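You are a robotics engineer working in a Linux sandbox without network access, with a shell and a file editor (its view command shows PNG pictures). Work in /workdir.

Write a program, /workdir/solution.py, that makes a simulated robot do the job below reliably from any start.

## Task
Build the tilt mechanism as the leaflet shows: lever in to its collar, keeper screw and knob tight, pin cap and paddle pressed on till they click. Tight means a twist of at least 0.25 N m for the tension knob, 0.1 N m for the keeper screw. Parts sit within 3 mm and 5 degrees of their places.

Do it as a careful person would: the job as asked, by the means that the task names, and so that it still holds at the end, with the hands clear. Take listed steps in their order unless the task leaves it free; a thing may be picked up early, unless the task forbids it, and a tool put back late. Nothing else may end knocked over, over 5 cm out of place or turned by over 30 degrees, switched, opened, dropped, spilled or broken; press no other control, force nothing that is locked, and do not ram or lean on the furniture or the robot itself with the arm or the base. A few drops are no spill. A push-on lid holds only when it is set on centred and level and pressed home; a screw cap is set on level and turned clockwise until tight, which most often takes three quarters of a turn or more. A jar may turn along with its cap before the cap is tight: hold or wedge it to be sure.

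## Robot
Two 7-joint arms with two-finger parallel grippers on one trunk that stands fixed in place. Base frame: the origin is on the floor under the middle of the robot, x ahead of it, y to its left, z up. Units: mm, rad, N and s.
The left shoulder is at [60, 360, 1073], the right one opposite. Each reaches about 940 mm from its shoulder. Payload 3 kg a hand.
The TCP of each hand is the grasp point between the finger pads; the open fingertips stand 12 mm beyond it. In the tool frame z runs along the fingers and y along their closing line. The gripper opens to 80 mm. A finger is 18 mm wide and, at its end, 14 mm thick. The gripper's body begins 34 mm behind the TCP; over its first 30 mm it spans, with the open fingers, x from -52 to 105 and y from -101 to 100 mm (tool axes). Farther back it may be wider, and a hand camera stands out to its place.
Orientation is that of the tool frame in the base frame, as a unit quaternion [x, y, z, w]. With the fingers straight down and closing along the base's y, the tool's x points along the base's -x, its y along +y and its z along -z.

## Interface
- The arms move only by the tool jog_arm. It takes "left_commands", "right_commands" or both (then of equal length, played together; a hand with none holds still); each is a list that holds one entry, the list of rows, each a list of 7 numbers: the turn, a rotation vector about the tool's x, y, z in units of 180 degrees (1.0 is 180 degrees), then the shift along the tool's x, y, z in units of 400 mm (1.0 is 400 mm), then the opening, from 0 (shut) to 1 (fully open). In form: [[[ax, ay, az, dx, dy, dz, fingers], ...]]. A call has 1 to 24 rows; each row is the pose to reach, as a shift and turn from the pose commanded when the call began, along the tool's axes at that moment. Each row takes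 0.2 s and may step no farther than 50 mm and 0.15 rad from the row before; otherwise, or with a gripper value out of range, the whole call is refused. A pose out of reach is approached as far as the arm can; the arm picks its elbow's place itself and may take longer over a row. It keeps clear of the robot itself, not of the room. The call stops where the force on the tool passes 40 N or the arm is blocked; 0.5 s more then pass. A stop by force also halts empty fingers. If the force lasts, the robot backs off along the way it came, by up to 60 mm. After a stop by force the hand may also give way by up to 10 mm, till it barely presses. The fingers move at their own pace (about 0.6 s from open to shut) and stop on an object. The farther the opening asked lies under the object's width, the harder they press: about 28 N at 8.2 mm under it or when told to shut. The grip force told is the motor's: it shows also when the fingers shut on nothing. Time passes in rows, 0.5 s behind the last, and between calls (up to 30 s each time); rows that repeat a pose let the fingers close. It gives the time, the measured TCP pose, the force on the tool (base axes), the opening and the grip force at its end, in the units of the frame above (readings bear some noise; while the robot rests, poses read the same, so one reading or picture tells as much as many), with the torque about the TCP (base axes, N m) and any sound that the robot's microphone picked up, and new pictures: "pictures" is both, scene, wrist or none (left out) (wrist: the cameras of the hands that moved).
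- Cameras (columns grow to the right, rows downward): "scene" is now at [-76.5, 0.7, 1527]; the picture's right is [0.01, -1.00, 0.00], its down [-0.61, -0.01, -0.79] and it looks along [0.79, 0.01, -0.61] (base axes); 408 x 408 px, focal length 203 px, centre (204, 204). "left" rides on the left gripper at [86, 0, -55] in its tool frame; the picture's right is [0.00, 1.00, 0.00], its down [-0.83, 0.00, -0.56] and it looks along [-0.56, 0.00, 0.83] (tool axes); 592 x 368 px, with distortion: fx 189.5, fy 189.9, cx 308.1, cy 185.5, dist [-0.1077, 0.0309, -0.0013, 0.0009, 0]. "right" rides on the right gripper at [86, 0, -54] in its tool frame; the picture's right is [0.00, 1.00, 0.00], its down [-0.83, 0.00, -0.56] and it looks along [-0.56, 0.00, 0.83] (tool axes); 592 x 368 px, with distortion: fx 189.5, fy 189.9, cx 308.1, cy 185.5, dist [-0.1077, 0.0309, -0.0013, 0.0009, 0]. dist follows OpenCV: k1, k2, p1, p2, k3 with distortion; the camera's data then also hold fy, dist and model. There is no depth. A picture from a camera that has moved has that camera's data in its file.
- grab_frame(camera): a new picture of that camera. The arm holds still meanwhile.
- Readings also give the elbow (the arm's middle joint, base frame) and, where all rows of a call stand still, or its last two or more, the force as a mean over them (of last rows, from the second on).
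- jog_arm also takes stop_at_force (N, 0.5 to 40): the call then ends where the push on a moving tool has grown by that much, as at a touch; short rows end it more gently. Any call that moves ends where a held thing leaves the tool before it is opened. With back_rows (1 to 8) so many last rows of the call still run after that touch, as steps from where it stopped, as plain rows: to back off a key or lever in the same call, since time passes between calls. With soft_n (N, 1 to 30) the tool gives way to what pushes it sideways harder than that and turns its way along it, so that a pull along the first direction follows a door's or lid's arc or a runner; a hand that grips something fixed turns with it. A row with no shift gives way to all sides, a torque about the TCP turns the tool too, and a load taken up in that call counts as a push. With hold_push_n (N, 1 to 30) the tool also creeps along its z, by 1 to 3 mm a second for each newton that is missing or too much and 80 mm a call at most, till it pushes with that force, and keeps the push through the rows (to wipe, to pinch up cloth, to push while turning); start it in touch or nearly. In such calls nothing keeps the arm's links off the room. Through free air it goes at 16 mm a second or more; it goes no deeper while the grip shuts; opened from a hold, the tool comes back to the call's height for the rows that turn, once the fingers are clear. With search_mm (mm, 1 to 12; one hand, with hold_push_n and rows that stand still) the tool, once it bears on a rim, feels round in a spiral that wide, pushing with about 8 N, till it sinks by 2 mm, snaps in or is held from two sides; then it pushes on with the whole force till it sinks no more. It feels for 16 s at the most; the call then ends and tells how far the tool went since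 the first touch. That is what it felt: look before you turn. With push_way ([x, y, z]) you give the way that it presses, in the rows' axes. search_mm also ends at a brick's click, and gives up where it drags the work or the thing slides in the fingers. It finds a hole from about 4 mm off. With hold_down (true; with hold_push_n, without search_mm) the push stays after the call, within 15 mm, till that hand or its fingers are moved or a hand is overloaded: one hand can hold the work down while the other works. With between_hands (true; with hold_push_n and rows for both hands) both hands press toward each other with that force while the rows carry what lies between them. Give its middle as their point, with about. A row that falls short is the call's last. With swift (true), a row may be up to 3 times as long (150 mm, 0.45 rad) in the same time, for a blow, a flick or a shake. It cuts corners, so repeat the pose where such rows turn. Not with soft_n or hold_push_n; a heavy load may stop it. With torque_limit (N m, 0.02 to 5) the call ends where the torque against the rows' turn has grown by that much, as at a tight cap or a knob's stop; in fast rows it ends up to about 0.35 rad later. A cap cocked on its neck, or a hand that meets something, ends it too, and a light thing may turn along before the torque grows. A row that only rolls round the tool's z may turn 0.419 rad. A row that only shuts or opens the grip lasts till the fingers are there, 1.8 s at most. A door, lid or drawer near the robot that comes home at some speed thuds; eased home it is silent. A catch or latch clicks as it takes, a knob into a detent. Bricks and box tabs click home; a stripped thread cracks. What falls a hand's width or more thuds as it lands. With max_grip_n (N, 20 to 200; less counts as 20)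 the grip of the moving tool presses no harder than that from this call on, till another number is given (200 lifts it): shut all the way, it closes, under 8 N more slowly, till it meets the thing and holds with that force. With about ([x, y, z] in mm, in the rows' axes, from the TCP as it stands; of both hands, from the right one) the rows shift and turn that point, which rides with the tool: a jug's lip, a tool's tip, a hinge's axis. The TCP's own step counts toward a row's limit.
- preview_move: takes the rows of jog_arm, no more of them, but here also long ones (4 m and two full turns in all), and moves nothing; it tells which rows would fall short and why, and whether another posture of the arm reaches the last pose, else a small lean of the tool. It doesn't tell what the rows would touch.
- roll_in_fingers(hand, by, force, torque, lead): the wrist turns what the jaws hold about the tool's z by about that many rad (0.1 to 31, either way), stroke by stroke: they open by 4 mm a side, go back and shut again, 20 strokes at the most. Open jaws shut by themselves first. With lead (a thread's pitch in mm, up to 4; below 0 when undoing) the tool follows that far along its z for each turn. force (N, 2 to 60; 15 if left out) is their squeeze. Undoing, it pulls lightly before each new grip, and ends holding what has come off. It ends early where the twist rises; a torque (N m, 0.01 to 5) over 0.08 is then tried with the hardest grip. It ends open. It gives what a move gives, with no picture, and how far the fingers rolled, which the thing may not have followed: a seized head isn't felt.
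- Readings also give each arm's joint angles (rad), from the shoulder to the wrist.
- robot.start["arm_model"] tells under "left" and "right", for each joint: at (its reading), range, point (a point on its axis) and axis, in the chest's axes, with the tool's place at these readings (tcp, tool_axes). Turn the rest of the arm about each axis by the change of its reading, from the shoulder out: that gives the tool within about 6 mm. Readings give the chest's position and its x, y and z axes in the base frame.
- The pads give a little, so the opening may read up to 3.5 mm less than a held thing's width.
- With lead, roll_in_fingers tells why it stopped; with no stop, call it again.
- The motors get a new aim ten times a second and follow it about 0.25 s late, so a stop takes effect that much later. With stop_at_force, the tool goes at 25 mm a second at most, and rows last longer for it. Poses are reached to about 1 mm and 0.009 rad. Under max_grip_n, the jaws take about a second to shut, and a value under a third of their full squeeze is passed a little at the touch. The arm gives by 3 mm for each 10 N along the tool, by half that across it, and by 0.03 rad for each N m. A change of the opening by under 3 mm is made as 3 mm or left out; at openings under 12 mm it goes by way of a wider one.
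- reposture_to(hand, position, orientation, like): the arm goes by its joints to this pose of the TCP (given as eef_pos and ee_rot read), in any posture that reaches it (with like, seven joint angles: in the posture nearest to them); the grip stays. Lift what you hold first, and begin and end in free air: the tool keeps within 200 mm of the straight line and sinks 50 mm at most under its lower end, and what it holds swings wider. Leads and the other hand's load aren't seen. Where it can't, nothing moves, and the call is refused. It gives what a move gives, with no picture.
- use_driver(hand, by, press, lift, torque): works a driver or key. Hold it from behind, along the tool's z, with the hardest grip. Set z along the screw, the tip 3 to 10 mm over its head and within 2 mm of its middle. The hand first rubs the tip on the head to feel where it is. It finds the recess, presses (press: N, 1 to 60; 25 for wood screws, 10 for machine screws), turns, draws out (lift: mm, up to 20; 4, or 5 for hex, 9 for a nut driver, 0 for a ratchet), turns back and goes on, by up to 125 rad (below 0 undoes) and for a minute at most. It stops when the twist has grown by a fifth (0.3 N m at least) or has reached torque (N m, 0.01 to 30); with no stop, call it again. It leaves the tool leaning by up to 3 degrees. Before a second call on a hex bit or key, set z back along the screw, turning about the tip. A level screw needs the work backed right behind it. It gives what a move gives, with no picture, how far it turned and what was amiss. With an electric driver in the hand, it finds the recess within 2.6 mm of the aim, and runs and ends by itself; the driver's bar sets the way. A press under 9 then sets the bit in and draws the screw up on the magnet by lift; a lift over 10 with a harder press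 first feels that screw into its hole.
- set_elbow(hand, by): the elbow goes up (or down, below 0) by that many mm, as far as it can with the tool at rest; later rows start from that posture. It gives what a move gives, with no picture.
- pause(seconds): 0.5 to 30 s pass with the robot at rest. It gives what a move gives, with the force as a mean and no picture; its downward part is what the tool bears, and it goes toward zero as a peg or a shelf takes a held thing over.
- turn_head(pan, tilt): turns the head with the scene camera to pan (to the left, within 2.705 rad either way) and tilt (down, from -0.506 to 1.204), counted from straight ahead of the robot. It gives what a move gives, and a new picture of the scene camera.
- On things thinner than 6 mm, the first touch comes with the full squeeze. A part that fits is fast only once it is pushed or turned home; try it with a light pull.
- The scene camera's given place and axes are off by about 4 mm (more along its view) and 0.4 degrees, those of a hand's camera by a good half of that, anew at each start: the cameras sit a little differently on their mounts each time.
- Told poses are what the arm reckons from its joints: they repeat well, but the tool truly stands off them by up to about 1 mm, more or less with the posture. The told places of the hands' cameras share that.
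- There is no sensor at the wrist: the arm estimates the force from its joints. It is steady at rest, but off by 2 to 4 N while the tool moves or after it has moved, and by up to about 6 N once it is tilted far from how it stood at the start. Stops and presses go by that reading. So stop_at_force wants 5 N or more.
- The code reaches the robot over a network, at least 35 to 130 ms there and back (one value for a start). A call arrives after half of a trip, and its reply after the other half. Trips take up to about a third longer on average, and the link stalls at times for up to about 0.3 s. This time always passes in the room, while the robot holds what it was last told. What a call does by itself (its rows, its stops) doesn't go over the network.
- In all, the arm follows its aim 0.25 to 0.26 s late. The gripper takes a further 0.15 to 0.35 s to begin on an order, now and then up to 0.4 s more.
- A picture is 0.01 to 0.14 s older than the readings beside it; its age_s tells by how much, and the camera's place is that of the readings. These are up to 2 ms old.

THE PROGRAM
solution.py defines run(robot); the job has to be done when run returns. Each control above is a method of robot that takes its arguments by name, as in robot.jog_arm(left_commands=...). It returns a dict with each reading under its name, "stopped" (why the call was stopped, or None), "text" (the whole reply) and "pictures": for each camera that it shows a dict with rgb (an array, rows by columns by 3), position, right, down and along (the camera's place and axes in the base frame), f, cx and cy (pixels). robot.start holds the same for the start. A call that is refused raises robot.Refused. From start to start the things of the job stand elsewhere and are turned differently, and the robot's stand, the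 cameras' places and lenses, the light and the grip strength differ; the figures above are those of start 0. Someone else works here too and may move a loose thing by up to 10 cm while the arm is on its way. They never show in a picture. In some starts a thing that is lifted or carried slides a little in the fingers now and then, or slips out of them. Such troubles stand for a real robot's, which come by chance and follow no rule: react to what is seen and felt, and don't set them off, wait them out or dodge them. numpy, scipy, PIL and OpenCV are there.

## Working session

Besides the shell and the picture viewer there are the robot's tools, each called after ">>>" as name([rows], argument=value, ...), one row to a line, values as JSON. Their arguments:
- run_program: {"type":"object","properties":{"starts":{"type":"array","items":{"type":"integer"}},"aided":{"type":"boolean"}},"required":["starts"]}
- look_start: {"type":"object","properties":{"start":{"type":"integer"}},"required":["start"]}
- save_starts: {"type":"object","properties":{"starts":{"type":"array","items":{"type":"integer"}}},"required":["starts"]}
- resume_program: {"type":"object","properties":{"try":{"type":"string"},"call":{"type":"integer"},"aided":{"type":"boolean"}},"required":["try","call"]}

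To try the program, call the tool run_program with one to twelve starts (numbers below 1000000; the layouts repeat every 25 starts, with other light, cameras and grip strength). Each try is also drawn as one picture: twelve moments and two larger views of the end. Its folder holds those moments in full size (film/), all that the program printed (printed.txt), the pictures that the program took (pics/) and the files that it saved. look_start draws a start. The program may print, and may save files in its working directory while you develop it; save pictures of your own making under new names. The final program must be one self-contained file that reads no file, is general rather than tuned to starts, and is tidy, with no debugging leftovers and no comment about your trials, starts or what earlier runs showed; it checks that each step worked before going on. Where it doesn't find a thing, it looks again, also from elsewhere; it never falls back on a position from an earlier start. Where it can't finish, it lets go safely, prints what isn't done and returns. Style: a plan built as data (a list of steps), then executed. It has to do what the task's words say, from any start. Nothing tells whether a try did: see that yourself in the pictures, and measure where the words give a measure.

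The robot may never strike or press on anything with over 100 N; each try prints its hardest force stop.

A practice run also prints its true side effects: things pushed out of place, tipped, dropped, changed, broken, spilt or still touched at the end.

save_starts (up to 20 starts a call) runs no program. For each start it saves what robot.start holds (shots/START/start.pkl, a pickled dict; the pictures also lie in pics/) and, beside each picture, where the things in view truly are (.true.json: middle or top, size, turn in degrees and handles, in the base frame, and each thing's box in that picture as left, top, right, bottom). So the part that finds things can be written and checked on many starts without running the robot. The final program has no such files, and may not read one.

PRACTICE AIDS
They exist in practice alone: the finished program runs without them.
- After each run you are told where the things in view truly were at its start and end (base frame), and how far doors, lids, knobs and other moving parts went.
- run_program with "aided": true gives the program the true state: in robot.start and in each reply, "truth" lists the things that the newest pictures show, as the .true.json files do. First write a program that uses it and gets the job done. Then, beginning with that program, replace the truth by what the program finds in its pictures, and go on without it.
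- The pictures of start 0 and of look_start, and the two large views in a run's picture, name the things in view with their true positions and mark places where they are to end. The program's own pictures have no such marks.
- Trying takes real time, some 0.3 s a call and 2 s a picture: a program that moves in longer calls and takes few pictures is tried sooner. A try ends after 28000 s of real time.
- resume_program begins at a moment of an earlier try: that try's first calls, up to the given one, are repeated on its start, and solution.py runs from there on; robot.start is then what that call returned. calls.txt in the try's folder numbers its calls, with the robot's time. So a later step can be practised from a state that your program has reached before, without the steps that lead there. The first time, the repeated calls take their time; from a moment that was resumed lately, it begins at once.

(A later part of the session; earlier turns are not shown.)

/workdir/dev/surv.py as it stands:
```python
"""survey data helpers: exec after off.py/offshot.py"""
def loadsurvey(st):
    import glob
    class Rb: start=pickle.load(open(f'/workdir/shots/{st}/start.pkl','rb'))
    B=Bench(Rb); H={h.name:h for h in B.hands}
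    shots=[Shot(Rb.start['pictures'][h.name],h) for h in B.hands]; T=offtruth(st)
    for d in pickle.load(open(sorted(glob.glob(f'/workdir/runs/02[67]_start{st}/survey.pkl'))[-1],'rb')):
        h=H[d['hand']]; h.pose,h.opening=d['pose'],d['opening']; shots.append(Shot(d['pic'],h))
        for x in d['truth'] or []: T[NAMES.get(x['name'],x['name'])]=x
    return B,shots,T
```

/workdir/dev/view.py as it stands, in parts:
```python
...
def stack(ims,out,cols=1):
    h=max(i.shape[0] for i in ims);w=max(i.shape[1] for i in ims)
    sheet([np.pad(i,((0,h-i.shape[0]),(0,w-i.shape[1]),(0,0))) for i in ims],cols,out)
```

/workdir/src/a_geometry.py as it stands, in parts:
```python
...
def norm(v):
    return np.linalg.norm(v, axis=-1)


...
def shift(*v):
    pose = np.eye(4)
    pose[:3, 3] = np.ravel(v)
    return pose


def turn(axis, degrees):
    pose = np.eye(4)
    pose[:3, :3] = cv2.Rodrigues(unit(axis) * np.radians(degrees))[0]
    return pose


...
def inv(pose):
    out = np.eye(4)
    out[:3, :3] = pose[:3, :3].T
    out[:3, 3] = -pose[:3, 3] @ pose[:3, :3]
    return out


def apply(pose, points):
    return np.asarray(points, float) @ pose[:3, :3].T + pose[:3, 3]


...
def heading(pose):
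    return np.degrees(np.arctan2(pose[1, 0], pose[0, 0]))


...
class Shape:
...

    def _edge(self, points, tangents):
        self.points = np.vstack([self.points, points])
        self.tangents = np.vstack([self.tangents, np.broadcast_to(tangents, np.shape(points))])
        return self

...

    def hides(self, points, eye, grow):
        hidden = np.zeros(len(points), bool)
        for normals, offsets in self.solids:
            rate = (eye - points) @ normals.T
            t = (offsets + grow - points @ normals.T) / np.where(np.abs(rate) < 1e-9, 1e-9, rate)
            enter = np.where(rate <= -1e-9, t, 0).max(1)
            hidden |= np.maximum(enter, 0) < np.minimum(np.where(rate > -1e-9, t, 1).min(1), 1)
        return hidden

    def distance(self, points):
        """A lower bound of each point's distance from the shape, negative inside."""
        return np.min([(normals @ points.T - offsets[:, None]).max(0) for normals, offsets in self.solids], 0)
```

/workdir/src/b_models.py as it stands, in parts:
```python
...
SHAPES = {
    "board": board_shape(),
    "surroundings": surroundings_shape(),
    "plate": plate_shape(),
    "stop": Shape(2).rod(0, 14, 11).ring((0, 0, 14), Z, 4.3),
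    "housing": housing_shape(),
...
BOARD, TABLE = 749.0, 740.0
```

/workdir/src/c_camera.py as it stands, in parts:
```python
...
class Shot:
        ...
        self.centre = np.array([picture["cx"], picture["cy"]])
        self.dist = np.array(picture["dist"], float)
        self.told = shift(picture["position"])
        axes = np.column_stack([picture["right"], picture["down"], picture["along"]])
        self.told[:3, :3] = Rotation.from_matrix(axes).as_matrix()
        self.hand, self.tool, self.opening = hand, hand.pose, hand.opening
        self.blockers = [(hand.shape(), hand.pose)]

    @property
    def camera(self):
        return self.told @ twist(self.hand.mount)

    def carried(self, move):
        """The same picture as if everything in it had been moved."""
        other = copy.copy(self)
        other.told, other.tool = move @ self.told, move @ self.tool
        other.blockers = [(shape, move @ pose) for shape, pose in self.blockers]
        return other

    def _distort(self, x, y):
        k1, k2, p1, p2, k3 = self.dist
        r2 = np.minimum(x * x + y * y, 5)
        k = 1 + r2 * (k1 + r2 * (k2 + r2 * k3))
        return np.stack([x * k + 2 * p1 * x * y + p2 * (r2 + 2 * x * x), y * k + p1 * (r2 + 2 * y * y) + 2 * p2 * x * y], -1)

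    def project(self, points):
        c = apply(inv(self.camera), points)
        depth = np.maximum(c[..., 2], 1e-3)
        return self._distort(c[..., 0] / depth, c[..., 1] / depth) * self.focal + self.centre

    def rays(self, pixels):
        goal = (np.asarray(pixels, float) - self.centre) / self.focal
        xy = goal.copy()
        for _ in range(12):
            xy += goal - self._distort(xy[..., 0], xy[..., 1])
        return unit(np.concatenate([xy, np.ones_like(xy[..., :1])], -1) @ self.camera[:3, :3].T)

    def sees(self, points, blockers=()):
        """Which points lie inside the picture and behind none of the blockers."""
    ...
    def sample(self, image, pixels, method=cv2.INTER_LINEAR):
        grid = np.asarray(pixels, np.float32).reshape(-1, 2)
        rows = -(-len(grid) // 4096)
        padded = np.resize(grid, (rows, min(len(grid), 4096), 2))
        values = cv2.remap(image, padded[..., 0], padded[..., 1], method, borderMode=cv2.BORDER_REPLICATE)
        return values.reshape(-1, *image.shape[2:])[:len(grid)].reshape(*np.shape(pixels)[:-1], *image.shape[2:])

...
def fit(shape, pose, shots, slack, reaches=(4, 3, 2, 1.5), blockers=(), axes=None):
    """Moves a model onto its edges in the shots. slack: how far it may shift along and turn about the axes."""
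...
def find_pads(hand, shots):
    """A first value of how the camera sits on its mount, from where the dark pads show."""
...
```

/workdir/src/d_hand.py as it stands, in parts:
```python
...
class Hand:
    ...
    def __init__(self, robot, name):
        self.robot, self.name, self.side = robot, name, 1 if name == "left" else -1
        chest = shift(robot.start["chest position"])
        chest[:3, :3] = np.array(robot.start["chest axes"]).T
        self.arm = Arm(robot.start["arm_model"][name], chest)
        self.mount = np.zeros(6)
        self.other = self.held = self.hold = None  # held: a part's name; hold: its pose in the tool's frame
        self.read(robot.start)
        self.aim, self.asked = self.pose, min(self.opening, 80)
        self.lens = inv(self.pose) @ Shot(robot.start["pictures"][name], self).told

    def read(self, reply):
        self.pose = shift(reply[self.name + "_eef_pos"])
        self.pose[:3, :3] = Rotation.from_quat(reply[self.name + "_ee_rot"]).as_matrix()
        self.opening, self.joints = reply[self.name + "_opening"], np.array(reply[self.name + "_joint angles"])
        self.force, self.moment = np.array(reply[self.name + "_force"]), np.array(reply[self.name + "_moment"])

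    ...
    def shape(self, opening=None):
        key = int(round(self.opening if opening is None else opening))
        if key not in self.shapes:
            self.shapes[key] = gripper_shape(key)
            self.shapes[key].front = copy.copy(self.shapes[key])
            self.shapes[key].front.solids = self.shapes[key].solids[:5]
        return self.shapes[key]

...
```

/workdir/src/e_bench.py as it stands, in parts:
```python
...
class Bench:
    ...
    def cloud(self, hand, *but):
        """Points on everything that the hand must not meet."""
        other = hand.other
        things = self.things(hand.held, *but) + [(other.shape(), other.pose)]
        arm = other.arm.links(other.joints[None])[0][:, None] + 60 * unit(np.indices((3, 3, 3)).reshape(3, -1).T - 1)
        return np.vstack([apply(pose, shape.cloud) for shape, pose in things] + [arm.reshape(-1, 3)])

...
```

```bash
cd /workdir; for r in 010 014 015 018 021 025; do echo "== $r"; cat runs/${r}_start19/printed.txt | cut -c1-230 | head -60; done
```

```text
== 010
pads [1.53, 0.44, 1.47, 0.0, 0.02, -0.16]
[1.79, 0.71, 1.26, 0.2, -0.11, -0.15] [690.  130.6 747.5] -9.922674218944154
  fit plate [689.98, 130.52, 747.37] [-0.0, 0.0, -9.94] sup 0.59 n 849
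  fit plate [690.23, 129.86, 747.19] [0.0, 0.0, -9.78] sup 0.49 n 829
  fit plate [689.86, 130.93, 747.26] [-0.0, 0.0, -9.9] sup 0.53 n 898
[(3, 4.5, 3.7), (2, 4.3, 5.8), (1, 4.2, 7.7), (0.5, 4.2, 7.8), (0, 4.1, 9.3), (-0.5, 4.1, 9.2), (-1, 4.0, 10.8), (-1.5, 4.3, 20.8), (-2, 4.2, 31.6), (-3, 3.3, 0.1), (-4, 4.8, 13.9)]
[(3, 3.3, 0.1), (2, 2.2, -0.1), (1, 1.1, -1.3), (0.5, 0.7, -0.5), (0, 0.7, -1.3), (-0.5, 0.7, 1.2), (-1, 0.7, 1.2), (-1.5, 0.7, 3.3), (-2, 0.7, 3.1), (-3, 0.7, 5.2), (-4, 0.7, 6.8)]
pads [-2.6, 0.92, -2.59, -0.09, -0.01, 0.25]
[-2.77, 0.65, -2.48, -0.25, 0.07, 0.24] [690.5 130.5 747.5] -9.684448499253854
  fit plate [690.34, 130.33, 747.4] [-0.0, 0.0, -9.76] sup 0.58 n 841
  fit plate [690.51, 130.69, 747.86] [0.0, -0.0, -9.68] sup 0.48 n 833
  fit plate [690.76, 130.59, 747.44] [-0.0, 0.0, -9.75] sup 0.56 n 867
[(3, 3.3, 0.0), (2, 2.3, 0.2), (1, 1.0, 0.0), (0.5, 1.3, 0.0), (0, 0.5, 0.7), (-0.5, 0.5, 2.1), (-1, 0.5, 2.5), (-1.5, 0.5, 4.5), (-2, 0.5, 4.4), (-3, 0.5, 6.4), (-4, 0.5, 8.4)]
  fit housing [-0.84, -0.15, -1.23] [0.0, -0.0, -0.2] sup 0.54 n 345
grip pos [659.4 301.  815. ] F [-0.7  2.1  1.6] M [-42. -36.  -7.] open 39.0 42.8 stop: None | stops so far: 1, the hardest at 49 N
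  fit held [-0.95, -0.28, -1.14] [-0.73, -0.11, -0.37] sup 0.33 n 310
  T housing {'centre': [704.0, 127.0, 875.0], 'yaw': -100.0, 'tilt': 0, 'foot_top_z': [836.0, 914.0]}
  fit plate [689.8, 130.91, 747.31] [-0.0, 0.0, -9.88] sup 0.51 n 483
[670.6 133.4 837.2]
seat [670.6 133.4 837.2] pos [670.  134.  836.5] F [ 1.   0.3 -2.9] M [-11.   9. -14.] open 39.0 43.0 stop: stopped in row 14 (left hand): the force on the tool changed by as much as was asked; the commanded pose now lies on the r
  T housing {'centre': [704.0, 128.0, 808.0], 'yaw': -100.0, 'tilt': 0, 'foot_top_z': [770.0, 847.0]}
  T plate {'centre': [690.0, 130.0, 790.0], 'yaw': -100.0, 'tilt': 0, 'foot_top_z': [749.0, 831.0]}
[704.9 127.4 808.5]
  fit plate [690.19, 130.45, 747.06] [-0.0, -0.0, -9.84] sup 0.62 n 698
  fit seated [-0.19, -0.3, 0.28] [-0.13, -0.44, -0.13] sup 0.48 n 242
== 014
missing ['screw']
pick plate 0 0.4829460255878615
  fit plate [0.08, 0.39, -0.02] [-0.0, 0.0, 0.0] sup 0.55 n 677
grip pos [785.1 140.  803.8] F [-0.6  0.7 -0.2] M [-63. -34. -17.] open 65.9 42.7 | 
down pos [685.3 152.7 804.1] F [  1.7   0.2 -15.3] M [-11.  15. -12.] open 65.9 42.6 | stopped in row 5 (left hand): touch; 
pick stop 1 0.4193023570157706
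  fit stop [0.08, 0.27, -0.01] [0.0, -0.0, 0.0] sup 0.77 n 74
grip pos [663.4 469.8 764. ] F [-0.5  0.5  0.5] M [ 6.  1. -5.] open 20.3 4.8 | 
place stop 20 2.8792819348652934
  fit held stop [1.15, 0.02, 0.37] [0.0, -0.52, 0.0] sup 0.45 n 40
  fit plate [690.62, 151.63, 749.15] [0.0, 0.0, -10.09] sup 0.53 n 574
stop [0.2 0.2 5.5] pos [670.  156.7 790.1] F [ 0.3 -0.1 -1.4] M [ 12.   3. -32.] open 20.7 6.9 | stopped in row 11 (left hand): touch; 
  T plate {'centre': [690.0, 152.0, 790.0], 'yaw': -100.0, 'tilt': 0, 'foot_top_z': [749.0, 831.0]}
  T stop in plate [-20.2  -0.5  28. ] tilt 0 yaw -176.0 [770.0, 784.0] {}
pick housing 0 1.4412249115857871
  fit housing [-0.19, -0.28, 0.09] [-0.0, -0.0, -0.15] sup 0.49 n 352
grip pos [658.9 299.3 815.1] F [-0.5  1.   1.3] M [  4. -36.   2.] open 39.0 43.2 | 
place housing 0 0.19595865487149283
  fit held housing [-0.93, 0.46, 0.57] [-0.15, 0.28, 0.16] sup 0.27 n 312
  fit plate [690.06, 152.19, 748.98] [-0.0, 0.0, -10.12] sup 0.57 n 443
housing [ 0.3 -0.7  1. ] pos [670.4 154.2 836.4] F [ 0.4  0.3 -1.8] M [ -3. -13.  -6.] open 39.0 43.3 | stopped in row 15 (left hand): touch; 
  T plate {'centre': [690.0, 152.0, 790.0], 'yaw': -100.0, 'tilt': 0, 'foot_top_z': [749.0, 831.0]}
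  T housing in plate [14.3 -0.5 59. ] tilt 0 yaw -100.0 [770.0, 847.0] {}
pick pin 0 0.6529828369381696
  fit pin [-0.82, 0.47, 0.02] [-69.25, 69.3, 69.25] sup 0.63 n 102
grip pos [624.7 471.6 767.6] F [-1.5  0.5 -1.9] M [-15. -32.  23.] open 14.4 43.0 | 
place pin 0 1.9947868279900982
  fit held pin [-1.48, 0.57, 0.08] [0.13, 0.75, 0.03] sup 0.52 n 114
  fit plate [689.91, 152.22, 749.09] [-0.0, 0.0, -10.07] sup 0.59 n 491
pin [-0.7  0.4 -0.4] pos [704.  200.8 797.6] F [ 2.2  2.8 -0.4] M [ -9.   0. -20.] open 14.4 43.1 | 
  T plate {'centre': [690.0, 151.0, 790.0], 'yaw': -100.0, 'tilt': 1, 'foot_top_z': [746.0, 834.0]}
  T pin in plate [ 5.9  1.  46. ] tilt 91 yaw 164.0 [782.0, 802.0] {}
  T housing in plate [14.3 -0.5 63. ] tilt 1 yaw -100.0 [769.0, 849.0] {}
pick cap 1 0.4730396597224604
  fit cap [0.37, -0.05, -0.04] [-0.0, -0.0, -0.0] sup 0.65 n 91
grip pos [ 795.  -281.7  765.9] F [0.7 2.  1. ] M [-10.  14.   1.] open 15.6 43.3 | 
place cap 0 2.968370164843642
  fit held cap [0.19, 0.04, 0.71] [-0.01, -0.2, 0.0] sup 0.51 n 46
  fit plate [690.56, 150.97, 749.36] [-0.0, 0.0, -10.19] sup 0.30 n 531
cap [ 0.9 -0.2  1.8] pos [687.2  99.4 792. ] F [ 0.1  0.7 -0.6] M [ -7. -13.  10.] open 15.6 42.7 | stopped in row 7 (right hand): touch; 
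[-0.9  0.6 -2.2] [704.5 201.8 797.2]
cap [ 0.1 -0.  -0.2] pos [687.8 101.3 792.7] F [ 0.3 -0.9 -0.1] M [-1. -6. 13.] open 15.6 43.2 | stopped in row 4 (right hand): touch; 
[-1.4  0.2 -2.9] [704.8 203.7 797.4]
cap [ 0.1  0.4 -0.7] pos [688.3 101.8 792.8] F [ -7.3 -13.9   1.5] M [ -7. -12.  24.] open 15.6 42.9 | 
[ 0.8  1.1 -4.5] [705.1 204.1 797.4]
cap [ 0.3  2.  -4.9] pos [690.6 105.6 792.6] F [ -7.4 -18.1   1.3] M [-17. -18.  17.] open 15.6 42.8 | 
[ 2.5  5.2 -2.8] [706.6 207.8 797.5]
  T plate {'centre': [692.0, 156.0, 790.0], 'yaw': -99.0, 'tilt': 0, 'foot_top_z': [749.0, 831.0]}
  T pin in plate [ 6.6  3.1 43. ] tilt 90 yaw 171.0 [783.0, 802.0] {}
  T cap in plate [  6.6 -41.5  44. ] tilt 90 yaw -9.0 [782.0, 803.0] {}
  T plate {'centre': [692.0, 156.0, 790.0], 'yaw': -99.0, 'tilt': 0, 'foot_top_z': [749.0, 831.0]}
  T pin in plate [ 5.9  0.9 42. ] tilt 90 yaw 171.0 [782.0, 801.0] {}
  T cap in plate [  5.1 -44.8  42. ] tilt 90 yaw -9.0 [781.0, 801.0] {}
  T housing in plate [14.1  0.2 59. ] tilt 0 yaw -99.0 [770.0, 847.0] {}
== 015
missing ['screw']
cap pos [687.7 101.5 792.4] F [-1.8 -7.4 -1.2] M [ 1. -7. 16.] open 15.6 43.3 | 
[-0.3  6.1 -2.4] [704.9 203.5 797.4] 103.43713946311641
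cap pos [687.8 101.5 792.3] F [ -7.9 -16.2   0.6] M [ 8. -7. 26.] open 15.6 43.4 | 
[ 0.3 11.7 -3.2] [704.9 203.4 797.5] 103.32129387004852
cap pos [687.9 101.6 792.2] F [-14.2 -24.9   2.8] M [  8. -10.  27.] open 15.6 42.8 | 
[ 0.8 17.6 -3.7] [705.2 203.2 797.5] 103.06058117967824
cap pos [689.3 102.7 792.3] F [-17.3 -30.4   3.8] M [-10. -13.  31.] open 15.6 42.6 | heard: snap
[ 2.9 24.8 -3.5] [705.7 203.2 797.7] 101.82100929146456
  T plate {'centre': [691.0, 153.0, 790.0], 'yaw': -100.0, 'tilt': 0, 'foot_top_z': [749.0, 831.0]}
  T pin in plate [ 6.7  2.2 43. ] tilt 90 yaw 169.0 [783.0, 801.0] {}
  T cap in plate [  7.3 -41.4  43. ] tilt 90 yaw -9.0 [781.0, 803.0] {}
  T plate {'centre': [690.0, 150.0, 790.0], 'yaw': -100.0, 'tilt': 0, 'foot_top_z': [749.0, 831.0]}
  T pin in plate [ 6.9  1.2 42. ] tilt 90 yaw 170.0 [782.0, 801.0] {}
  T cap in plate [  6.5 -42.5  42. ] tilt 90 yaw -10.0 [780.0, 803.0] {}
  T housing in plate [15.3 -0.3 59. ] tilt 0 yaw -100.0 [770.0, 847.0] {}
pick spring 23 0.4505855887623581
  fit spring [0.57, -0.02, -0.01] [-0.0, 0.0, 0.0] sup 0.51 n 123
grip pos [841.6 360.6 783.2] F [1.4 0.3 0.2] M [-11.  13.   1.] open 34.3 42.9 | 
place spring 13 0.5845189338654357
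  fit held spring [0.89, -0.11, 0.62] [0.0, -0.03, 0.0] sup 0.34 n 81
  fit plate [689.28, 149.58, 748.56] [0.0, -0.0, -10.13] sup 0.61 n 469
spring [0.6 0.  1.2] pos [754.7 138.2 808.3] F [-0.9 -0.6 -0.7] M [  4. -11.  -6.] open 33.9 42.7 | stopped in row 14 (left hand): touch; 
  T plate {'centre': [690.0, 150.0, 790.0], 'yaw': -100.0, 'tilt': 0, 'foot_top_z': [749.0, 831.0]}
  T spring in plate [66.1 -0.5 45. ] tilt 0 yaw -169.0 [774.0, 814.0] {}
  fit sleeve [700.95, 554.26, 747.7] [-15.43, 15.3, 89.06] sup 0.51 n 220
pick sleeve 0 0.6320084085218773
  fit sleeve [-0.27, 0.31, -0.37] [-15.73, 15.27, 89.08] sup 0.34 n 105
grip pos [699.1 566.5 780.7] F [ 0.1 -0.3 -1.4] M [-3. -6. -4.] open 44.1 43.5 | 
place sleeve 22 0.6258493730734218
  fit held sleeve [0.22, 0.18, -0.12] [0.01, 0.05, 0.0] sup 0.23 n 99
  fit plate [690.19, 149.66, 748.71] [0.0, -0.0, -10.03] sup 0.60 n 312
sleeve [ 0.6 -0.5  0.8] pos [756.2 138.6 809.9] F [ 0.7 -1.  -0.6] M [ 13.   0. -11.] open 44.1 43.7 | stopped in row 14 (left hand): touch; 
  T plate {'centre': [690.0, 150.0, 790.0], 'yaw': -100.0, 'tilt': 0, 'foot_top_z': [749.0, 831.0]}
  T sleeve in plate [66.9  0.6 43. ] tilt 0 yaw 5.0 [774.0, 811.0] {}
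pick washer 2 0.42990790340882223
  fit washer [0.52, 0.62, 0.05] [0.0, -0.0, -0.0] sup 0.54 n 92
grip pos [755.3 426.1 767.2] F [ 0.7 -1.4  0.3] M [22. -5. 17.] open 33.5 43.3 | 
place washer 0 2.2851304266342822
  fit held washer [0.87, 0.18, 0.36] [0.02, -0.07, 0.0] sup 0.51 n 76
  fit plate [690.06, 150.21, 749.1] [0.0, -0.0, -10.14] sup 0.79 n 241
washer [0.3 0.1 2.1] pos [754.8 139.  826.4] F [1.1 0.2 0. ] M [-13.  16.   2.] open 33.5 43.1 | stopped in row 6 (left hand): touch; 
  T plate {'centre': [690.0, 150.0, 790.0], 'yaw': -100.0, 'tilt': 0, 'foot_top_z': [749.0, 831.0]}
  T washer in plate [64.9  0.3 67. ] tilt 0 yaw -130.0 [814.0, 819.0] {}
pick knob 1 0.44300353512526003
  fit knob [-1.09, -0.81, -0.02] [0.0, -0.0, 0.0] sup 0.20 n 66
grip pos [782.9 513.6 781.1] F [0.7 0.8 0.4] M [-7. -3. -2.] open 53.8 42.8 | 
place knob 0 -0.01377631261226267
  fit held knob [0.18, -0.0, 0.17] [0.01, -0.03, 0.0] sup 0.18 n 93
  fit plate [690.12, 150.25, 748.76] [0.0, 0.0, -10.14] sup 0.74 n 268
knob [-0.8 -0.3 11.1] pos [754.7 138.8 861.5] F [-0.5 -0.8 -0.6] M [-2. 21. -1.] open 53.8 42.7 | stopped in row 4 (left hand): touch; 
  T plate {'centre': [690.0, 150.0, 790.0], 'yaw': -100.0, 'tilt': 0, 'foot_top_z': [749.0, 831.0]}
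  T knob in plate [ 66.9   0.6 102. ] tilt 0 yaw -138.0 [829.0, 872.0] {}
  T washer in plate [64.9  0.3 67. ] tilt 0 yaw -130.0 [814.0, 819.0] {}
  T spring in plate [65.9  0.5 45. ] tilt 0 yaw -169.0 [774.0, 814.0] {}
== 018
missing ['screw', 'screwdriver']
pick lever 25 0.654981217753082
  fit lever [0.06, -0.16, 0.01] [69.21, 69.33, -69.21] sup 0.76 n 146
grip pos [620.  -97.6 769.6] F [-2.1 -0.1  0.6] M [21. -1.  2.] open 7.0 43.1 | 
place lever 28 0.6113554604856948
  fit held lever [0.19, -0.03, -0.18] [0.02, 0.02, 0.0] sup 0.59 n 89
  fit plate [689.58, 150.63, 748.19] [-0.0, 0.0, -10.08] sup 0.56 n 142
lever [-1.2 -1.3  0.3] pos [628.3  83.4 806.4] F [ 2.   0.8 -0.7] M [-6. -8.  9.] open 7.0 43.1 | stopped in row 18 (right hand): touch; 
  T plate {'centre': [691.0, 150.0, 790.0], 'yaw': -100.0, 'tilt': 0, 'foot_top_z': [749.0, 831.0]}
  T lever in plate [-46.9 -68.2  52. ] tilt 90 yaw -14.0 [790.0, 812.0] {}
  T plate {'centre': [691.0, 150.0, 790.0], 'yaw': -100.0, 'tilt': 0, 'foot_top_z': [749.0, 831.0]}
  T lever in plate [-47.7 -69.3  50. ] tilt 91 yaw -6.0 [787.0, 811.0] {}
pick keeper 0 1.1213996142583724
  fit keeper [0.11, 1.54, 0.03] [-0.0, 0.0, 167.55] sup 0.22 n 215
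pick stopped pos [ 792.5 -214.   802.8] F [-0.2  0.8  0.3] M [-7. -5. -3.] open 39.0 0.1 | stopped in row 2 (right hand): touch; 
grip pos [ 792.4 -215.2  803. ] F [0.  2.1 0.3] M [-22.   0.  -5.] open 0.0 31.8 | 
place keeper 0 0.2836984899571555
  fit held keeper [-0.04, 0.75, -0.3] [0.05, 0.01, -0.0] sup 0.12 n 188
  fit plate [691.28, 149.84, 748.81] [-0.0, 0.0, -9.94] sup 0.55 n 461
keeper [-0.1  0.4 -2.8] pos [638.  114.1 840.9] F [-1.   0.8 -0.4] M [  0. -14.   9.] open 0.0 32.1 | 
  T plate {'centre': [691.0, 150.0, 790.0], 'yaw': -100.0, 'tilt': 0, 'foot_top_z': [749.0, 831.0]}
  T keeper in plate [ 156.  -343.1   20. ] tilt 0 yaw 78.0 [749.0, 789.0] {}
  T plate {'centre': [691.0, 150.0, 790.0], 'yaw': -100.0, 'tilt': 0, 'foot_top_z': [749.0, 831.0]}
  T keeper in plate [ 156.  -343.1   20. ] tilt 0 yaw 78.0 [749.0, 789.0] {}
  T lever in plate [-47.7 -69.3  50. ] tilt 91 yaw -6.0 [787.0, 811.0] {}
the right hand did not get through: out of reach
  T screw {'centre': [798.0, -340.0, 753.0], 'yaw': -9.0, 'tilt': 76, 'foot_top_z': [745.0, 762.0]}
== 021
missing ['screw']
pick keeper 0 4.529043610917118
  fit keeper [0.17, 0.75, 0.09] [-0.0, -0.0, -13.45] sup 0.50 n 215
grip pos [ 768.  -209.4  786.4] F [0.  0.3 0.8] M [ 7. -4. 19.] open 25.4 43.2 | 
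place keeper 0 1.7883052959904315
  fit held keeper [0.48, -0.54, 0.43] [0.0, -0.08, -0.01] sup 0.18 n 154
  fit plate [691.17, 149.95, 749.26] [-0.0, 0.0, -10.08] sup 0.47 n 470
k [-0.2 -0.   6.7] pos [636.6 111.5 830.3] F [2.6 0.  0.2] M [13. 11. 12.] open 25.4 42.9 | 
keeper [-0.3 -0.2  1.4] pos [636.8 111.6 825. ] F [0.2 1.4 0.6] M [ -3. -20.   8.] open 25.4 43.3 | stopped in row 2 (right hand): touch; 
  T plate {'centre': [691.0, 150.0, 790.0], 'yaw': -100.0, 'tilt': 0, 'foot_top_z': [749.0, 831.0]}
  T keeper in plate [-60.1 -45.1  59. ] tilt 0 yaw -100.0 [788.0, 828.0] {}
  T plate {'centre': [691.0, 150.0, 790.0], 'yaw': -100.0, 'tilt': 0, 'foot_top_z': [749.0, 831.0]}
  T keeper in plate [-59.1 -44.9  59. ] tilt 5 yaw -101.0 [786.0, 830.0] {}
  T lever in plate [-47.7 -69.3  50. ] tilt 91 yaw -6.0 [787.0, 811.0] {}
  fit plate [690.65, 150.57, 749.19] [-0.0, 0.0, -9.96] sup 0.63 n 497
  fit keeper [-59.38, -45.83, 38.09] [0.33, -0.67, -179.9] sup 0.70 n 107
hole [-75.4 -45.7  58.5]
pick screw 1 0.44022776581519085
  fit screw [-0.12, -0.63, -0.01] [90.82, 28.77, -118.72] sup 0.50 n 93
grip pos [ 789.9 -347.   765.3] F [-0.6  0.7  0.8] M [ -5. -16.   5.] open 9.4 42.7 | 
place screw 12 1.1880809446372458
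  fit held screw [0.27, 0.03, -0.07] [0.01, -0.78, 0.0] sup 0.38 n 45
  fit plate [690.27, 150.87, 748.67] [-0.0, -0.0, -10.16] sup 0.63 n 305
  T plate {'centre': [691.0, 150.0, 790.0], 'yaw': -100.0, 'tilt': 0, 'foot_top_z': [749.0, 831.0]}
  T screw in plate [-75.2 -45.8  69. ] tilt 3 yaw 156.0 [810.0, 827.0] {}
screw [-0.4  1.   7.4] pos [599.8 120.1 823.7] F [ 1.9  4.5 -0.5] M [-16. -20.   0.] open 9.4 43.0 | stopped in row 3 (right hand): touch; 
  T plate {'centre': [690.0, 150.0, 790.0], 'yaw': -100.0, 'tilt': 0, 'foot_top_z': [749.0, 831.0]}
  T screw in plate [-74.4 -44.6  61. ] tilt 0 yaw 154.0 [802.0, 818.0] {}
  T keeper in plate [-58.1 -44.8  59. ] tilt 5 yaw -100.0 [785.0, 830.0] {}
  T plate {'centre': [691.0, 150.0, 790.0], 'yaw': -100.0, 'tilt': 0, 'foot_top_z': [749.0, 831.0]}
  T screw in plate [-75.4 -44.8  61. ] tilt 0 yaw 154.0 [802.0, 818.0] {}
  T keeper in plate [-59.1 -44.9  59. ] tilt 5 yaw -100.0 [786.0, 830.0] {}
  fit plate [690.69, 150.76, 749.3] [-0.0, 0.0, -10.03] sup 0.56 n 446
  fit screw [-75.19, -44.5, 54.45] [0.14, 0.26, 0.0] sup 0.45 n 77
down pos [608.6 119.8 824.6] F [-0.1  0.7  0.3] M [-4. -6. 18.] open 16.4 0.0 | 
  T plate {'centre': [691.0, 150.0, 790.0], 'yaw': -100.0, 'tilt': 0, 'foot_top_z': [749.0, 831.0]}
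  T screw in plate [-75.4 -44.8  61. ] tilt 0 yaw 154.0 [802.0, 818.0] {}
roll 533.5 2.0 pos [608.8 118.9 824.5] F [-0.2  0.2  0. ] M [ 8. -8. 11.] open 17.6 0.0 | fingers rolled: 0.297 | strokes: 1
  T plate {'centre': [691.0, 150.0, 790.0], 'yaw': -100.0, 'tilt': 0, 'foot_top_z': [749.0, 831.0]}
  T screw in plate [-75.4 -44.8  61. ] tilt 0 yaw 136.0 [802.0, 818.0] {}
roll 539.9 2.5 pos [608.3 118.6 824.9] F [-0.6 -0.9  0.2] M [ 12. -14.   2.] open 17.6 0.1 | fingers rolled: 0.297 | strokes: 1
  T plate {'centre': [691.0, 150.0, 790.0], 'yaw': -100.0, 'tilt': 0, 'foot_top_z': [749.0, 831.0]}
  T screw in plate [-75.4 -44.8  61. ] tilt 0 yaw 118.0 [802.0, 818.0] {}
== 025
missing []
pick screwdriver 47 1.2534688278132644
  fit screwdriver [0.49, 1.57, -0.08] [-67.75, 67.11, 70.9] sup 0.39 n 98
grip pos [ 834.8 -102.7  769.4] F [-0.4 -0.7 -1.1] M [ 4. -9.  4.] open 33.1 42.6 | 
  fit held [0.38, -0.24, -0.17] [-0.04, -0.09, -0.01] sup 0.26 n 102
take 0 0.9141521613451741
  fit from left [-0.54, 0.99, 0.17] [0.71, 0.33, 0.05] sup 0.32 n 149
take pos [ 571.2    4.6 1025.7] F [-1.9  0.3 -1.2] M [ -2. -32.  11.] open 33.5 43.0 | 
  R pos [ 570.7  -20.6 1009.7] F [ 0.8  0.1 -1.7] M [13. -2. 16.] open 33.1 42.8 | 
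  fit in left [2.43, 2.34, 0.17] [0.75, -0.76, 0.0] sup 0.53 n 88
  fit in left [-7.21, -0.07, -1.25] [-0.0, 2.25, 0.0] sup 0.49 n 157
  fit in left [2.2, 2.27, 0.91] [0.75, -0.74, 0.0] sup 0.50 n 242
drive 23 -0.2938273083052277
  fit in left [-1.59, -0.3, 0.45] [-0.1, 0.55, -0.01] sup 0.53 n 85
  fit plate [690.25, 149.94, 747.72] [-0.0, 0.0, -10.19] sup 0.59 n 562
joints [ 0.2  0.2  0.2  2.  -0.1  1.   0. ]
drive 636 pos [606.9 120.6 996.2] F [-0.9  0.4 -1.6] M [  4. -28. -22.] open 33.5 42.9 | turned: 10.158
None {'stopped': None, 'clock': 636.1, 'head pan, tilt': [0.082, 0.714], 'turned': 10.158}
  T plate {'centre': [690.0, 150.0, 790.0], 'yaw': -100.0, 'tilt': 0, 'foot_top_z': [749.0, 831.0]}
  T screw in plate [-74.4 -44.6  60. ] tilt 0 yaw -131.0 [801.0, 817.0] {}
  T keeper in plate [-58.1 -44.8  59. ] tilt 5 yaw -100.0 [786.0, 830.0] {}
  T screwdriver in plate [-72.9 -47.4 171. ] tilt 86 yaw -49.0 [817.0, 1022.0] {'handles': [[607.0, 120.0, 976.0]]}
drive 692 pos [608.8 119.4 993.9] F [ 0.   0.5 -1.6] M [-2. 13. -9.] open 33.5 43.4 | turned: 15.935
None {'stopped': None, 'clock': 692.4, 'head pan, tilt': [0.082, 0.714], 'turned': 15.935}
  T plate {'centre': [690.0, 150.0, 790.0], 'yaw': -100.0, 'tilt': 0, 'foot_top_z': [749.0, 831.0]}
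  T screw in plate [-74.2 -45.6  57. ] tilt 0 yaw 71.0 [798.0, 814.0] {}
  T keeper in plate [-58.1 -44.8  59. ] tilt 5 yaw -100.0 [786.0, 830.0] {}
  T screwdriver in plate [-70.1 -45.9 168. ] tilt 87 yaw -35.0 [814.0, 1020.0] {'handles': [[609.0, 119.0, 974.0]]}
drive 730 pos [608.  119.3 986.6] F [-0.8 -1.   1. ] M [19. -9.  6.] open 33.1 42.8 | turned: 11.711 | stopped: the twist has grown
the twist has grown {'stopped': 'the twist has grown', 'clock': 730.1, 'head pan, tilt': [0.082, 0.714], 'turned': 11.711}
  T plate {'centre': [690.0, 149.0, 790.0], 'yaw': -100.0, 'tilt': 1, 'foot_top_z': [746.0, 835.0]}
  T screw in plate [-75.2 -45.8  57. ] tilt 1 yaw 132.0 [795.0, 811.0] {}
  T keeper in plate [-59.1 -44.9  60. ] tilt 1 yaw -100.0 [786.0, 827.0] {}
  T screwdriver in plate [-72.9 -41.3 164. ] tilt 87 yaw 30.0 [807.0, 1013.0] {'handles': [[609.0, 119.0, 966.0]]}
  fit in left [-4.0, -0.29, -0.11] [-0.11, 1.22, -0.01] sup 0.44 n 86
  fit from right [-6.21, -0.8, 0.82] [-0.27, 1.95, -0.02] sup 0.32 n 99
back pos [ 571.9  -21.8 1009.8] F [-1.   0.5 -2.1] M [ 36. -10.  17.] open 33.1 43.4 | 
put [ 1.1  1.  -1.8] pos [ 835.4 -102.3  768.2] F [0.5 0.5 1.3] M [-5.  4. 10.] open 33.1 42.6 | 
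  T screwdriver {'centre': [836.0, -150.0, 764.0], 'yaw': -90.0, 'tilt': 0, 'foot_top_z': [749.0, 780.0], 'handles': [[836.0, -93.0, 764.0]]}
  fit plate [690.28, 149.99, 749.03] [0.0, 0.0, -9.93] sup 0.55 n 561
  fit lever [-45.69, 41.17, 52.99] [70.31, 69.75, -69.18] sup 0.77 n 94
end [ -47.5 -178.8   49.4]
  fit plate [690.92, 150.07, 748.37] [-0.0, 0.0, -9.95] sup 0.66 n 497
  fit lever [-45.79, 40.99, 52.23] [69.79, 69.21, -69.53] sup 0.74 n 94
end [ -47.6 -179.    51.4]
  fit plate [690.72, 150.16, 748.5] [-0.0, -0.0, -9.95] sup 0.58 n 1041
  fit lever [-45.82, 41.01, 53.03] [70.29, 69.8, -69.12] sup 0.75 n 188
end [ -47.4 -179.    49.3]
pick paddle 8 1.3970145552443995
  fit paddle [0.8, 0.4, 0.02] [69.19, 69.34, -69.19] sup 0.43 n 109
grip pos [ 765.  -121.3  764.8] F [ 0.2 -0.4 -1.2] M [43.  1. 24.] open 14.0 42.8 | 
place paddle 0 0.7065969032053734
  fit held paddle [-0.33, 0.24, -0.05] [-0.87, 0.59, 0.03] sup 0.37 n 91
  fit plate [690.29, 150.78, 748.84] [-0.0, -0.0, -9.87] sup 0.82 n 68
paddle [ 0.3  0.5 -1.1] pos [616.   -8.  805.7] F [ 1.6 -0.4 -0.8] M [14.  9. 27.] open 14.0 43.1 | heard: snap | stopped in row 9 (right hand): touch; 
  T plate {'centre': [690.0, 150.0, 790.0], 'yaw': -100.0, 'tilt': 0, 'foot_top_z': [749.0, 831.0]}
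  T paddle in plate [ -46.7 -196.1   48. ] tilt 91 yaw 80.0 [789.0, 805.0] {}
  T lever in plate [-45.7 -69.   50. ] tilt 91 yaw -7.0 [787.0, 811.0] {}
poke 0 1.7340454387182065
touch [ 0.  -0.2 -0.6] pos [653.8 204.4 789.3] F [-1.8  1.3 -1.4] M [ -9. -21.  -9.] open 0.0 30.7 | stopped in row 5 (left hand): touch; 
```

```bash
cd /workdir; python3 - <<'E'
import re
p='src/a_geometry.py'; s=open(p).read()
old=s[s.index("    def hides(self, points, eye, grow):"):s.index("    def distance(self, points):")]
new='''    def hides(self, points, eye, grow):
        """Which points have a part of the shape between them and the eye."""
        def crosses(normals, offsets, points):
            rate = normals @ (eye - points).T
            t = ((offsets + grow)[:, None] - normals @ points.T) / np.where(np.abs(rate) < 1e-9, 1e-9, rate)
            return np.where(rate <= -1e-9, t, 0).max(0, initial=0) < np.where(rate > -1e-9, t, 1).min(0, initial=1)

        hidden = crosses(np.vstack([np.eye(3), -np.eye(3)]), np.r_[self.corners.max(0), -self.corners.min(0)], points)
        if hidden.any():
            hidden[hidden] = np.any([crosses(*solid, points[hidden]) for solid in self.solids], 0)
        return hidden

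'''
s=s.replace(old,new)
s=s.replace('''    def _edge(self, points, tangents):''','''    @property
    def middle(self):
        return (self.corners.min(0) + self.corners.max(0)) / 2

    @property
    def size(self):
        return np.ptp(self.corners, axis=0)

    def _edge(self, points, tangents):''')
open(p,'w').write(s)
E
cat > src/c_camera2.py <<'E'


# ---------------------------------------------------------------- finding things

CELL = 2.5


def ramp(value, low, high):
    return np.clip((value - low) / (high - low), 0, 1)


def likeness(shot, colour):
    """How much each pixel looks like the colour, measured against the board's wood in this camera."""
    red, green, blue = np.moveaxis(np.log((shot.smooth + 10) / (shot.hand.wood + 10)), 2, 0)
    plain = ramp(green - red, -0.3, -0.1)
    if colour == "steel":
        dimmer = np.log((cv2.medianBlur(shot.rgb[..., 2].astype(np.uint8), 45) + 10.0) / (shot.smooth[..., 2] + 10))
        return ramp(dimmer, 0.12, 0.45) * plain
    return {"wood": ramp(red - blue, -0.3, -0.15) * ramp(green, -0.9, -0.6),
            "grey": ramp(blue - red, 0.08, 0.25) * plain,
            "dark": ramp(-green, 0.4, 0.8) * plain,
            "red": ramp(red + blue - 2 * green, 0.3, 0.6),
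            "orange": ramp(red - blue, 0.25, 0.55) * ramp(green - blue, 0, 0.15)}[colour]


def unblocked(shot, blockers):
    """A mask of the pixels that show none of the blockers."""
    height, width = shot.rgb.shape[:2]
    pixels = np.stack(np.meshgrid(np.arange(1.5, width, 4), np.arange(1.5, height, 4)), -1)
    free = shot.sees(shot.camera[:3, 3] + 1000 * shot.rays(pixels).reshape(-1, 3), blockers)
    return cv2.resize(free.reshape(pixels.shape[:2]).astype(np.float32), (width, height)) ** 2


def cells(low, high):
    return np.stack(np.meshgrid(np.arange(low[0], high[0], CELL), np.arange(low[1], high[1], CELL), indexing="ij"), -1)


def agreement(shots, masks, colour, points):
    """How much the shots agree that the points have the colour; near shots count most."""
    total = weights = 0
    for shot, mask in zip(shots, masks):
        layers = shot.sample(np.dstack([likeness(shot, colour), mask]).astype(np.float32), shot.project(points))
        weight = layers[..., 1] * (300 / np.maximum(norm(points - shot.camera[:3, 3]), 200)) ** 3
        total, weights = total + weight * layers[..., 0], weights + weight
    return np.float32(total / (weights + 0.15))


def candidates(shape, paints, rest, shots, masks, ground, headings, count):
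    """The likeliest poses of a thing that rests in the given way somewhere on the ground, with their scores."""
    radius = (norm(apply(rest, shape.corners)[:, :2]).max() // CELL + 4) * CELL
    around = cells((-radius, -radius), (radius + 1, radius + 1))
    turns = [turn(Z, a) @ rest for a in headings]
    scores, layers = np.zeros((len(turns), *ground.shape[:2]), np.float32), 0
    for colour, low, high in paints:
        heights = apply(rest, shape.cloud[(shape.cloud[:, 2] >= low) & (shape.cloud[:, 2] <= high)])[:, 2]
        for share in (0.3, 0.75) if np.ptp(heights) > 12 else (0.5,):
            height = heights.min() + share * np.ptp(heights)
            seen, layers = agreement(shots, masks, colour, ground + height * Z), layers + 1
            for score, pose in zip(scores, turns):
                points = apply(inv(pose), np.dstack([around, np.full(around.shape[:2], height)]).reshape(-1, 3))
                away = np.max([shape.distance(points), low - points[:, 2], points[:, 2] - high], 0).reshape(around.shape[:2])
                inside, halo = away < 0.5, (away > 2.5) & (away < 8)
                score += cv2.filter2D(seen, -1, np.float32(inside / max(inside.sum(), 1) - 0.8 * halo / max(halo.sum(), 1)))
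    found, index = [], np.indices(scores.shape, sparse=True)
    for _ in range(count):
        k, i, j = np.unravel_index(scores.argmax(), scores.shape)
        found.append((scores[k, i, j] / layers, shift(ground[i, j]) @ turns[k]))
        alike = np.abs((np.array(headings) - headings[k] + 180) % 360 - 180) < 50
        scores[alike[index[0]] & (np.hypot(index[1] - i, index[2] - j) * CELL < max(0.4 * radius, 10))] = -9
    return found


def find_board(shots):
    ground = np.dstack([cells((450, -750), (1070, 850)), np.full((248, 640), BOARD)])
    wood = agreement(shots, [unblocked(shot, ()) for shot in shots], "wood", ground)
    best = cv2.blur(wood, (int(900 / CELL), int(350 / CELL)), borderType=cv2.BORDER_CONSTANT).argmax()
    pose = shift(ground.reshape(-1, 3)[best])
    return fit(SHAPES["board"], pose, shots, (8, 8, 0, 0, 0, 2), (8, 6, 4, 3, 2, 1.5), axes=pose)
E
python3 - <<'E'
p='/workdir/src/d_hand.py'; s=open(p).read()
s=s.replace("        self.mount = np.zeros(6)\n        self.other","        self.mount, self.wood = np.zeros(6), np.array([185.0, 157, 117])\n        self.other")
open(p,'w').write(s)
E
cat > dev/t3.py <<'E'
exec(open('dev/off.py').read()); exec(open('dev/offshot.py').read()); exec(open('dev/surv.py').read())
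for st in range(12):
    B,shots,T=loadsurvey(st); t=time.time()
    for h in B.hands: find_pads(h,[s for s in shots if s.hand is h][:3])
    t1=time.time()
    f=find_board(shots); print(st,f.pose[:3,3],round(heading(f.pose),2),round(f.support,2),T['mechanism parts board']['centre'],T['mechanism parts board']['yaw'],'%.1f %.1f'%(t1-t,time.time()-t1), B.left.mount[:3],B.right.mount[:3])
E
python3 dev/t3.py
```

```text
Traceback (most recent call last):
  File "/workdir/dev/t3.py", line 4, in <module>
    for h in B.hands: find_pads(h,[s for s in shots if s.hand is h][:3])
                      ~~~~~~~~~^^^^^^^^^^^^^^^^^^^^^^^^^^^^^^^^^^^^^^^^^
  File "<string>", line 489, in find_pads
  File "<string>", line 412, in outline
  File "<string>", line 206, in edges
  File "<string>", line 216, in hides
ValueError: zero-size array to reduction operation maximum which has no identity
```

```bash
cd /workdir; python3 - <<'E'
p='src/a_geometry.py'; s=open(p).read()
s=s.replace('''        hidden = crosses(np.vstack([np.eye(3), -np.eye(3)]), np.r_[self.corners.max(0), -self.corners.min(0)], points)
''','''        if not self.solids:
            return np.zeros(len(points), bool)
        hidden = crosses(np.vstack([np.eye(3), -np.eye(3)]), np.r_[self.corners.max(0), -self.corners.min(0)], points)
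''')
open(p,'w').write(s)
E
python3 dev/t3.py
```

```text
0 [759.7   0.5 749. ] 0.09 0.5 [760.0, 0.0, 757.0] -90.0 0.2 0.4 [-1.5  3.5 -3. ] [ 0.5  0.5 -1.5]
1 [755.1 116.1 749. ] -0.95 0.57 [756.0, 117.0, 757.0] -91.0 0.1 0.4 [0.  1.5 0. ] [ 2.   0.5 -1.5]
2 [768.6  99.8 749. ] 0.71 0.68 [769.0, 100.0, 757.0] -89.0 0.1 0.3 [0.5 1.5 0. ] [ 0.  -0.5  0. ]
3 [761.1   2.2 749. ] -1.17 0.61 [762.0, 3.0, 757.0] -91.0 0.1 0.3 [ 0.5 -1.  -1.5] [ 2.  -1.5 -1.5]
4 [766.7 101.3 749. ] 1.29 0.65 [768.0, 103.0, 757.0] -89.0 0.1 0.3 [ 2.  -0.5  4.5] [-0.5  2.   0. ]
5 [766.9  -8.1 749. ] -0.46 0.44 [767.0, -8.0, 757.0] -91.0 0.1 0.3 [ 0.5 -0.5 -3. ] [ 0.5  0.5 -1.5]
6 [759.6  49.7 749. ] -0.1 0.59 [760.0, 50.0, 757.0] -90.0 0.1 0.3 [ 2.5 -0.5  0. ] [-2.  -1.5  0. ]
7 [758.2  -0.9 749. ] -0.05 0.52 [760.0, 0.0, 757.0] -90.0 0.1 0.3 [ 0.   1.  -4.5] [2.  2.  4.5]
8 [758.3  99.5 749. ] -0.05 0.66 [760.0, 100.0, 757.0] -90.0 0.1 0.3 [1.5 2.  3. ] [ 0.   0.  -1.5]
9 [759.4  48.7 749. ] 0.09 0.51 [760.0, 50.0, 757.0] -90.0 0.1 0.3 [ 2.   3.  -1.5] [ 0.5 -0.5 -4.5]
10 [758.8  -0.5 749. ] -0.07 0.62 [760.0, 0.0, 757.0] -90.0 0.1 0.3 [-0.5 -1.5 -3. ] [0.5 3.  1.5]
11 [759.5  -0.6 749. ] -0.01 0.51 [760.0, 0.0, 757.0] -90.0 0.1 0.3 [ 0.5  1.  -4.5] [ 1.   1.  -1.5]
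```

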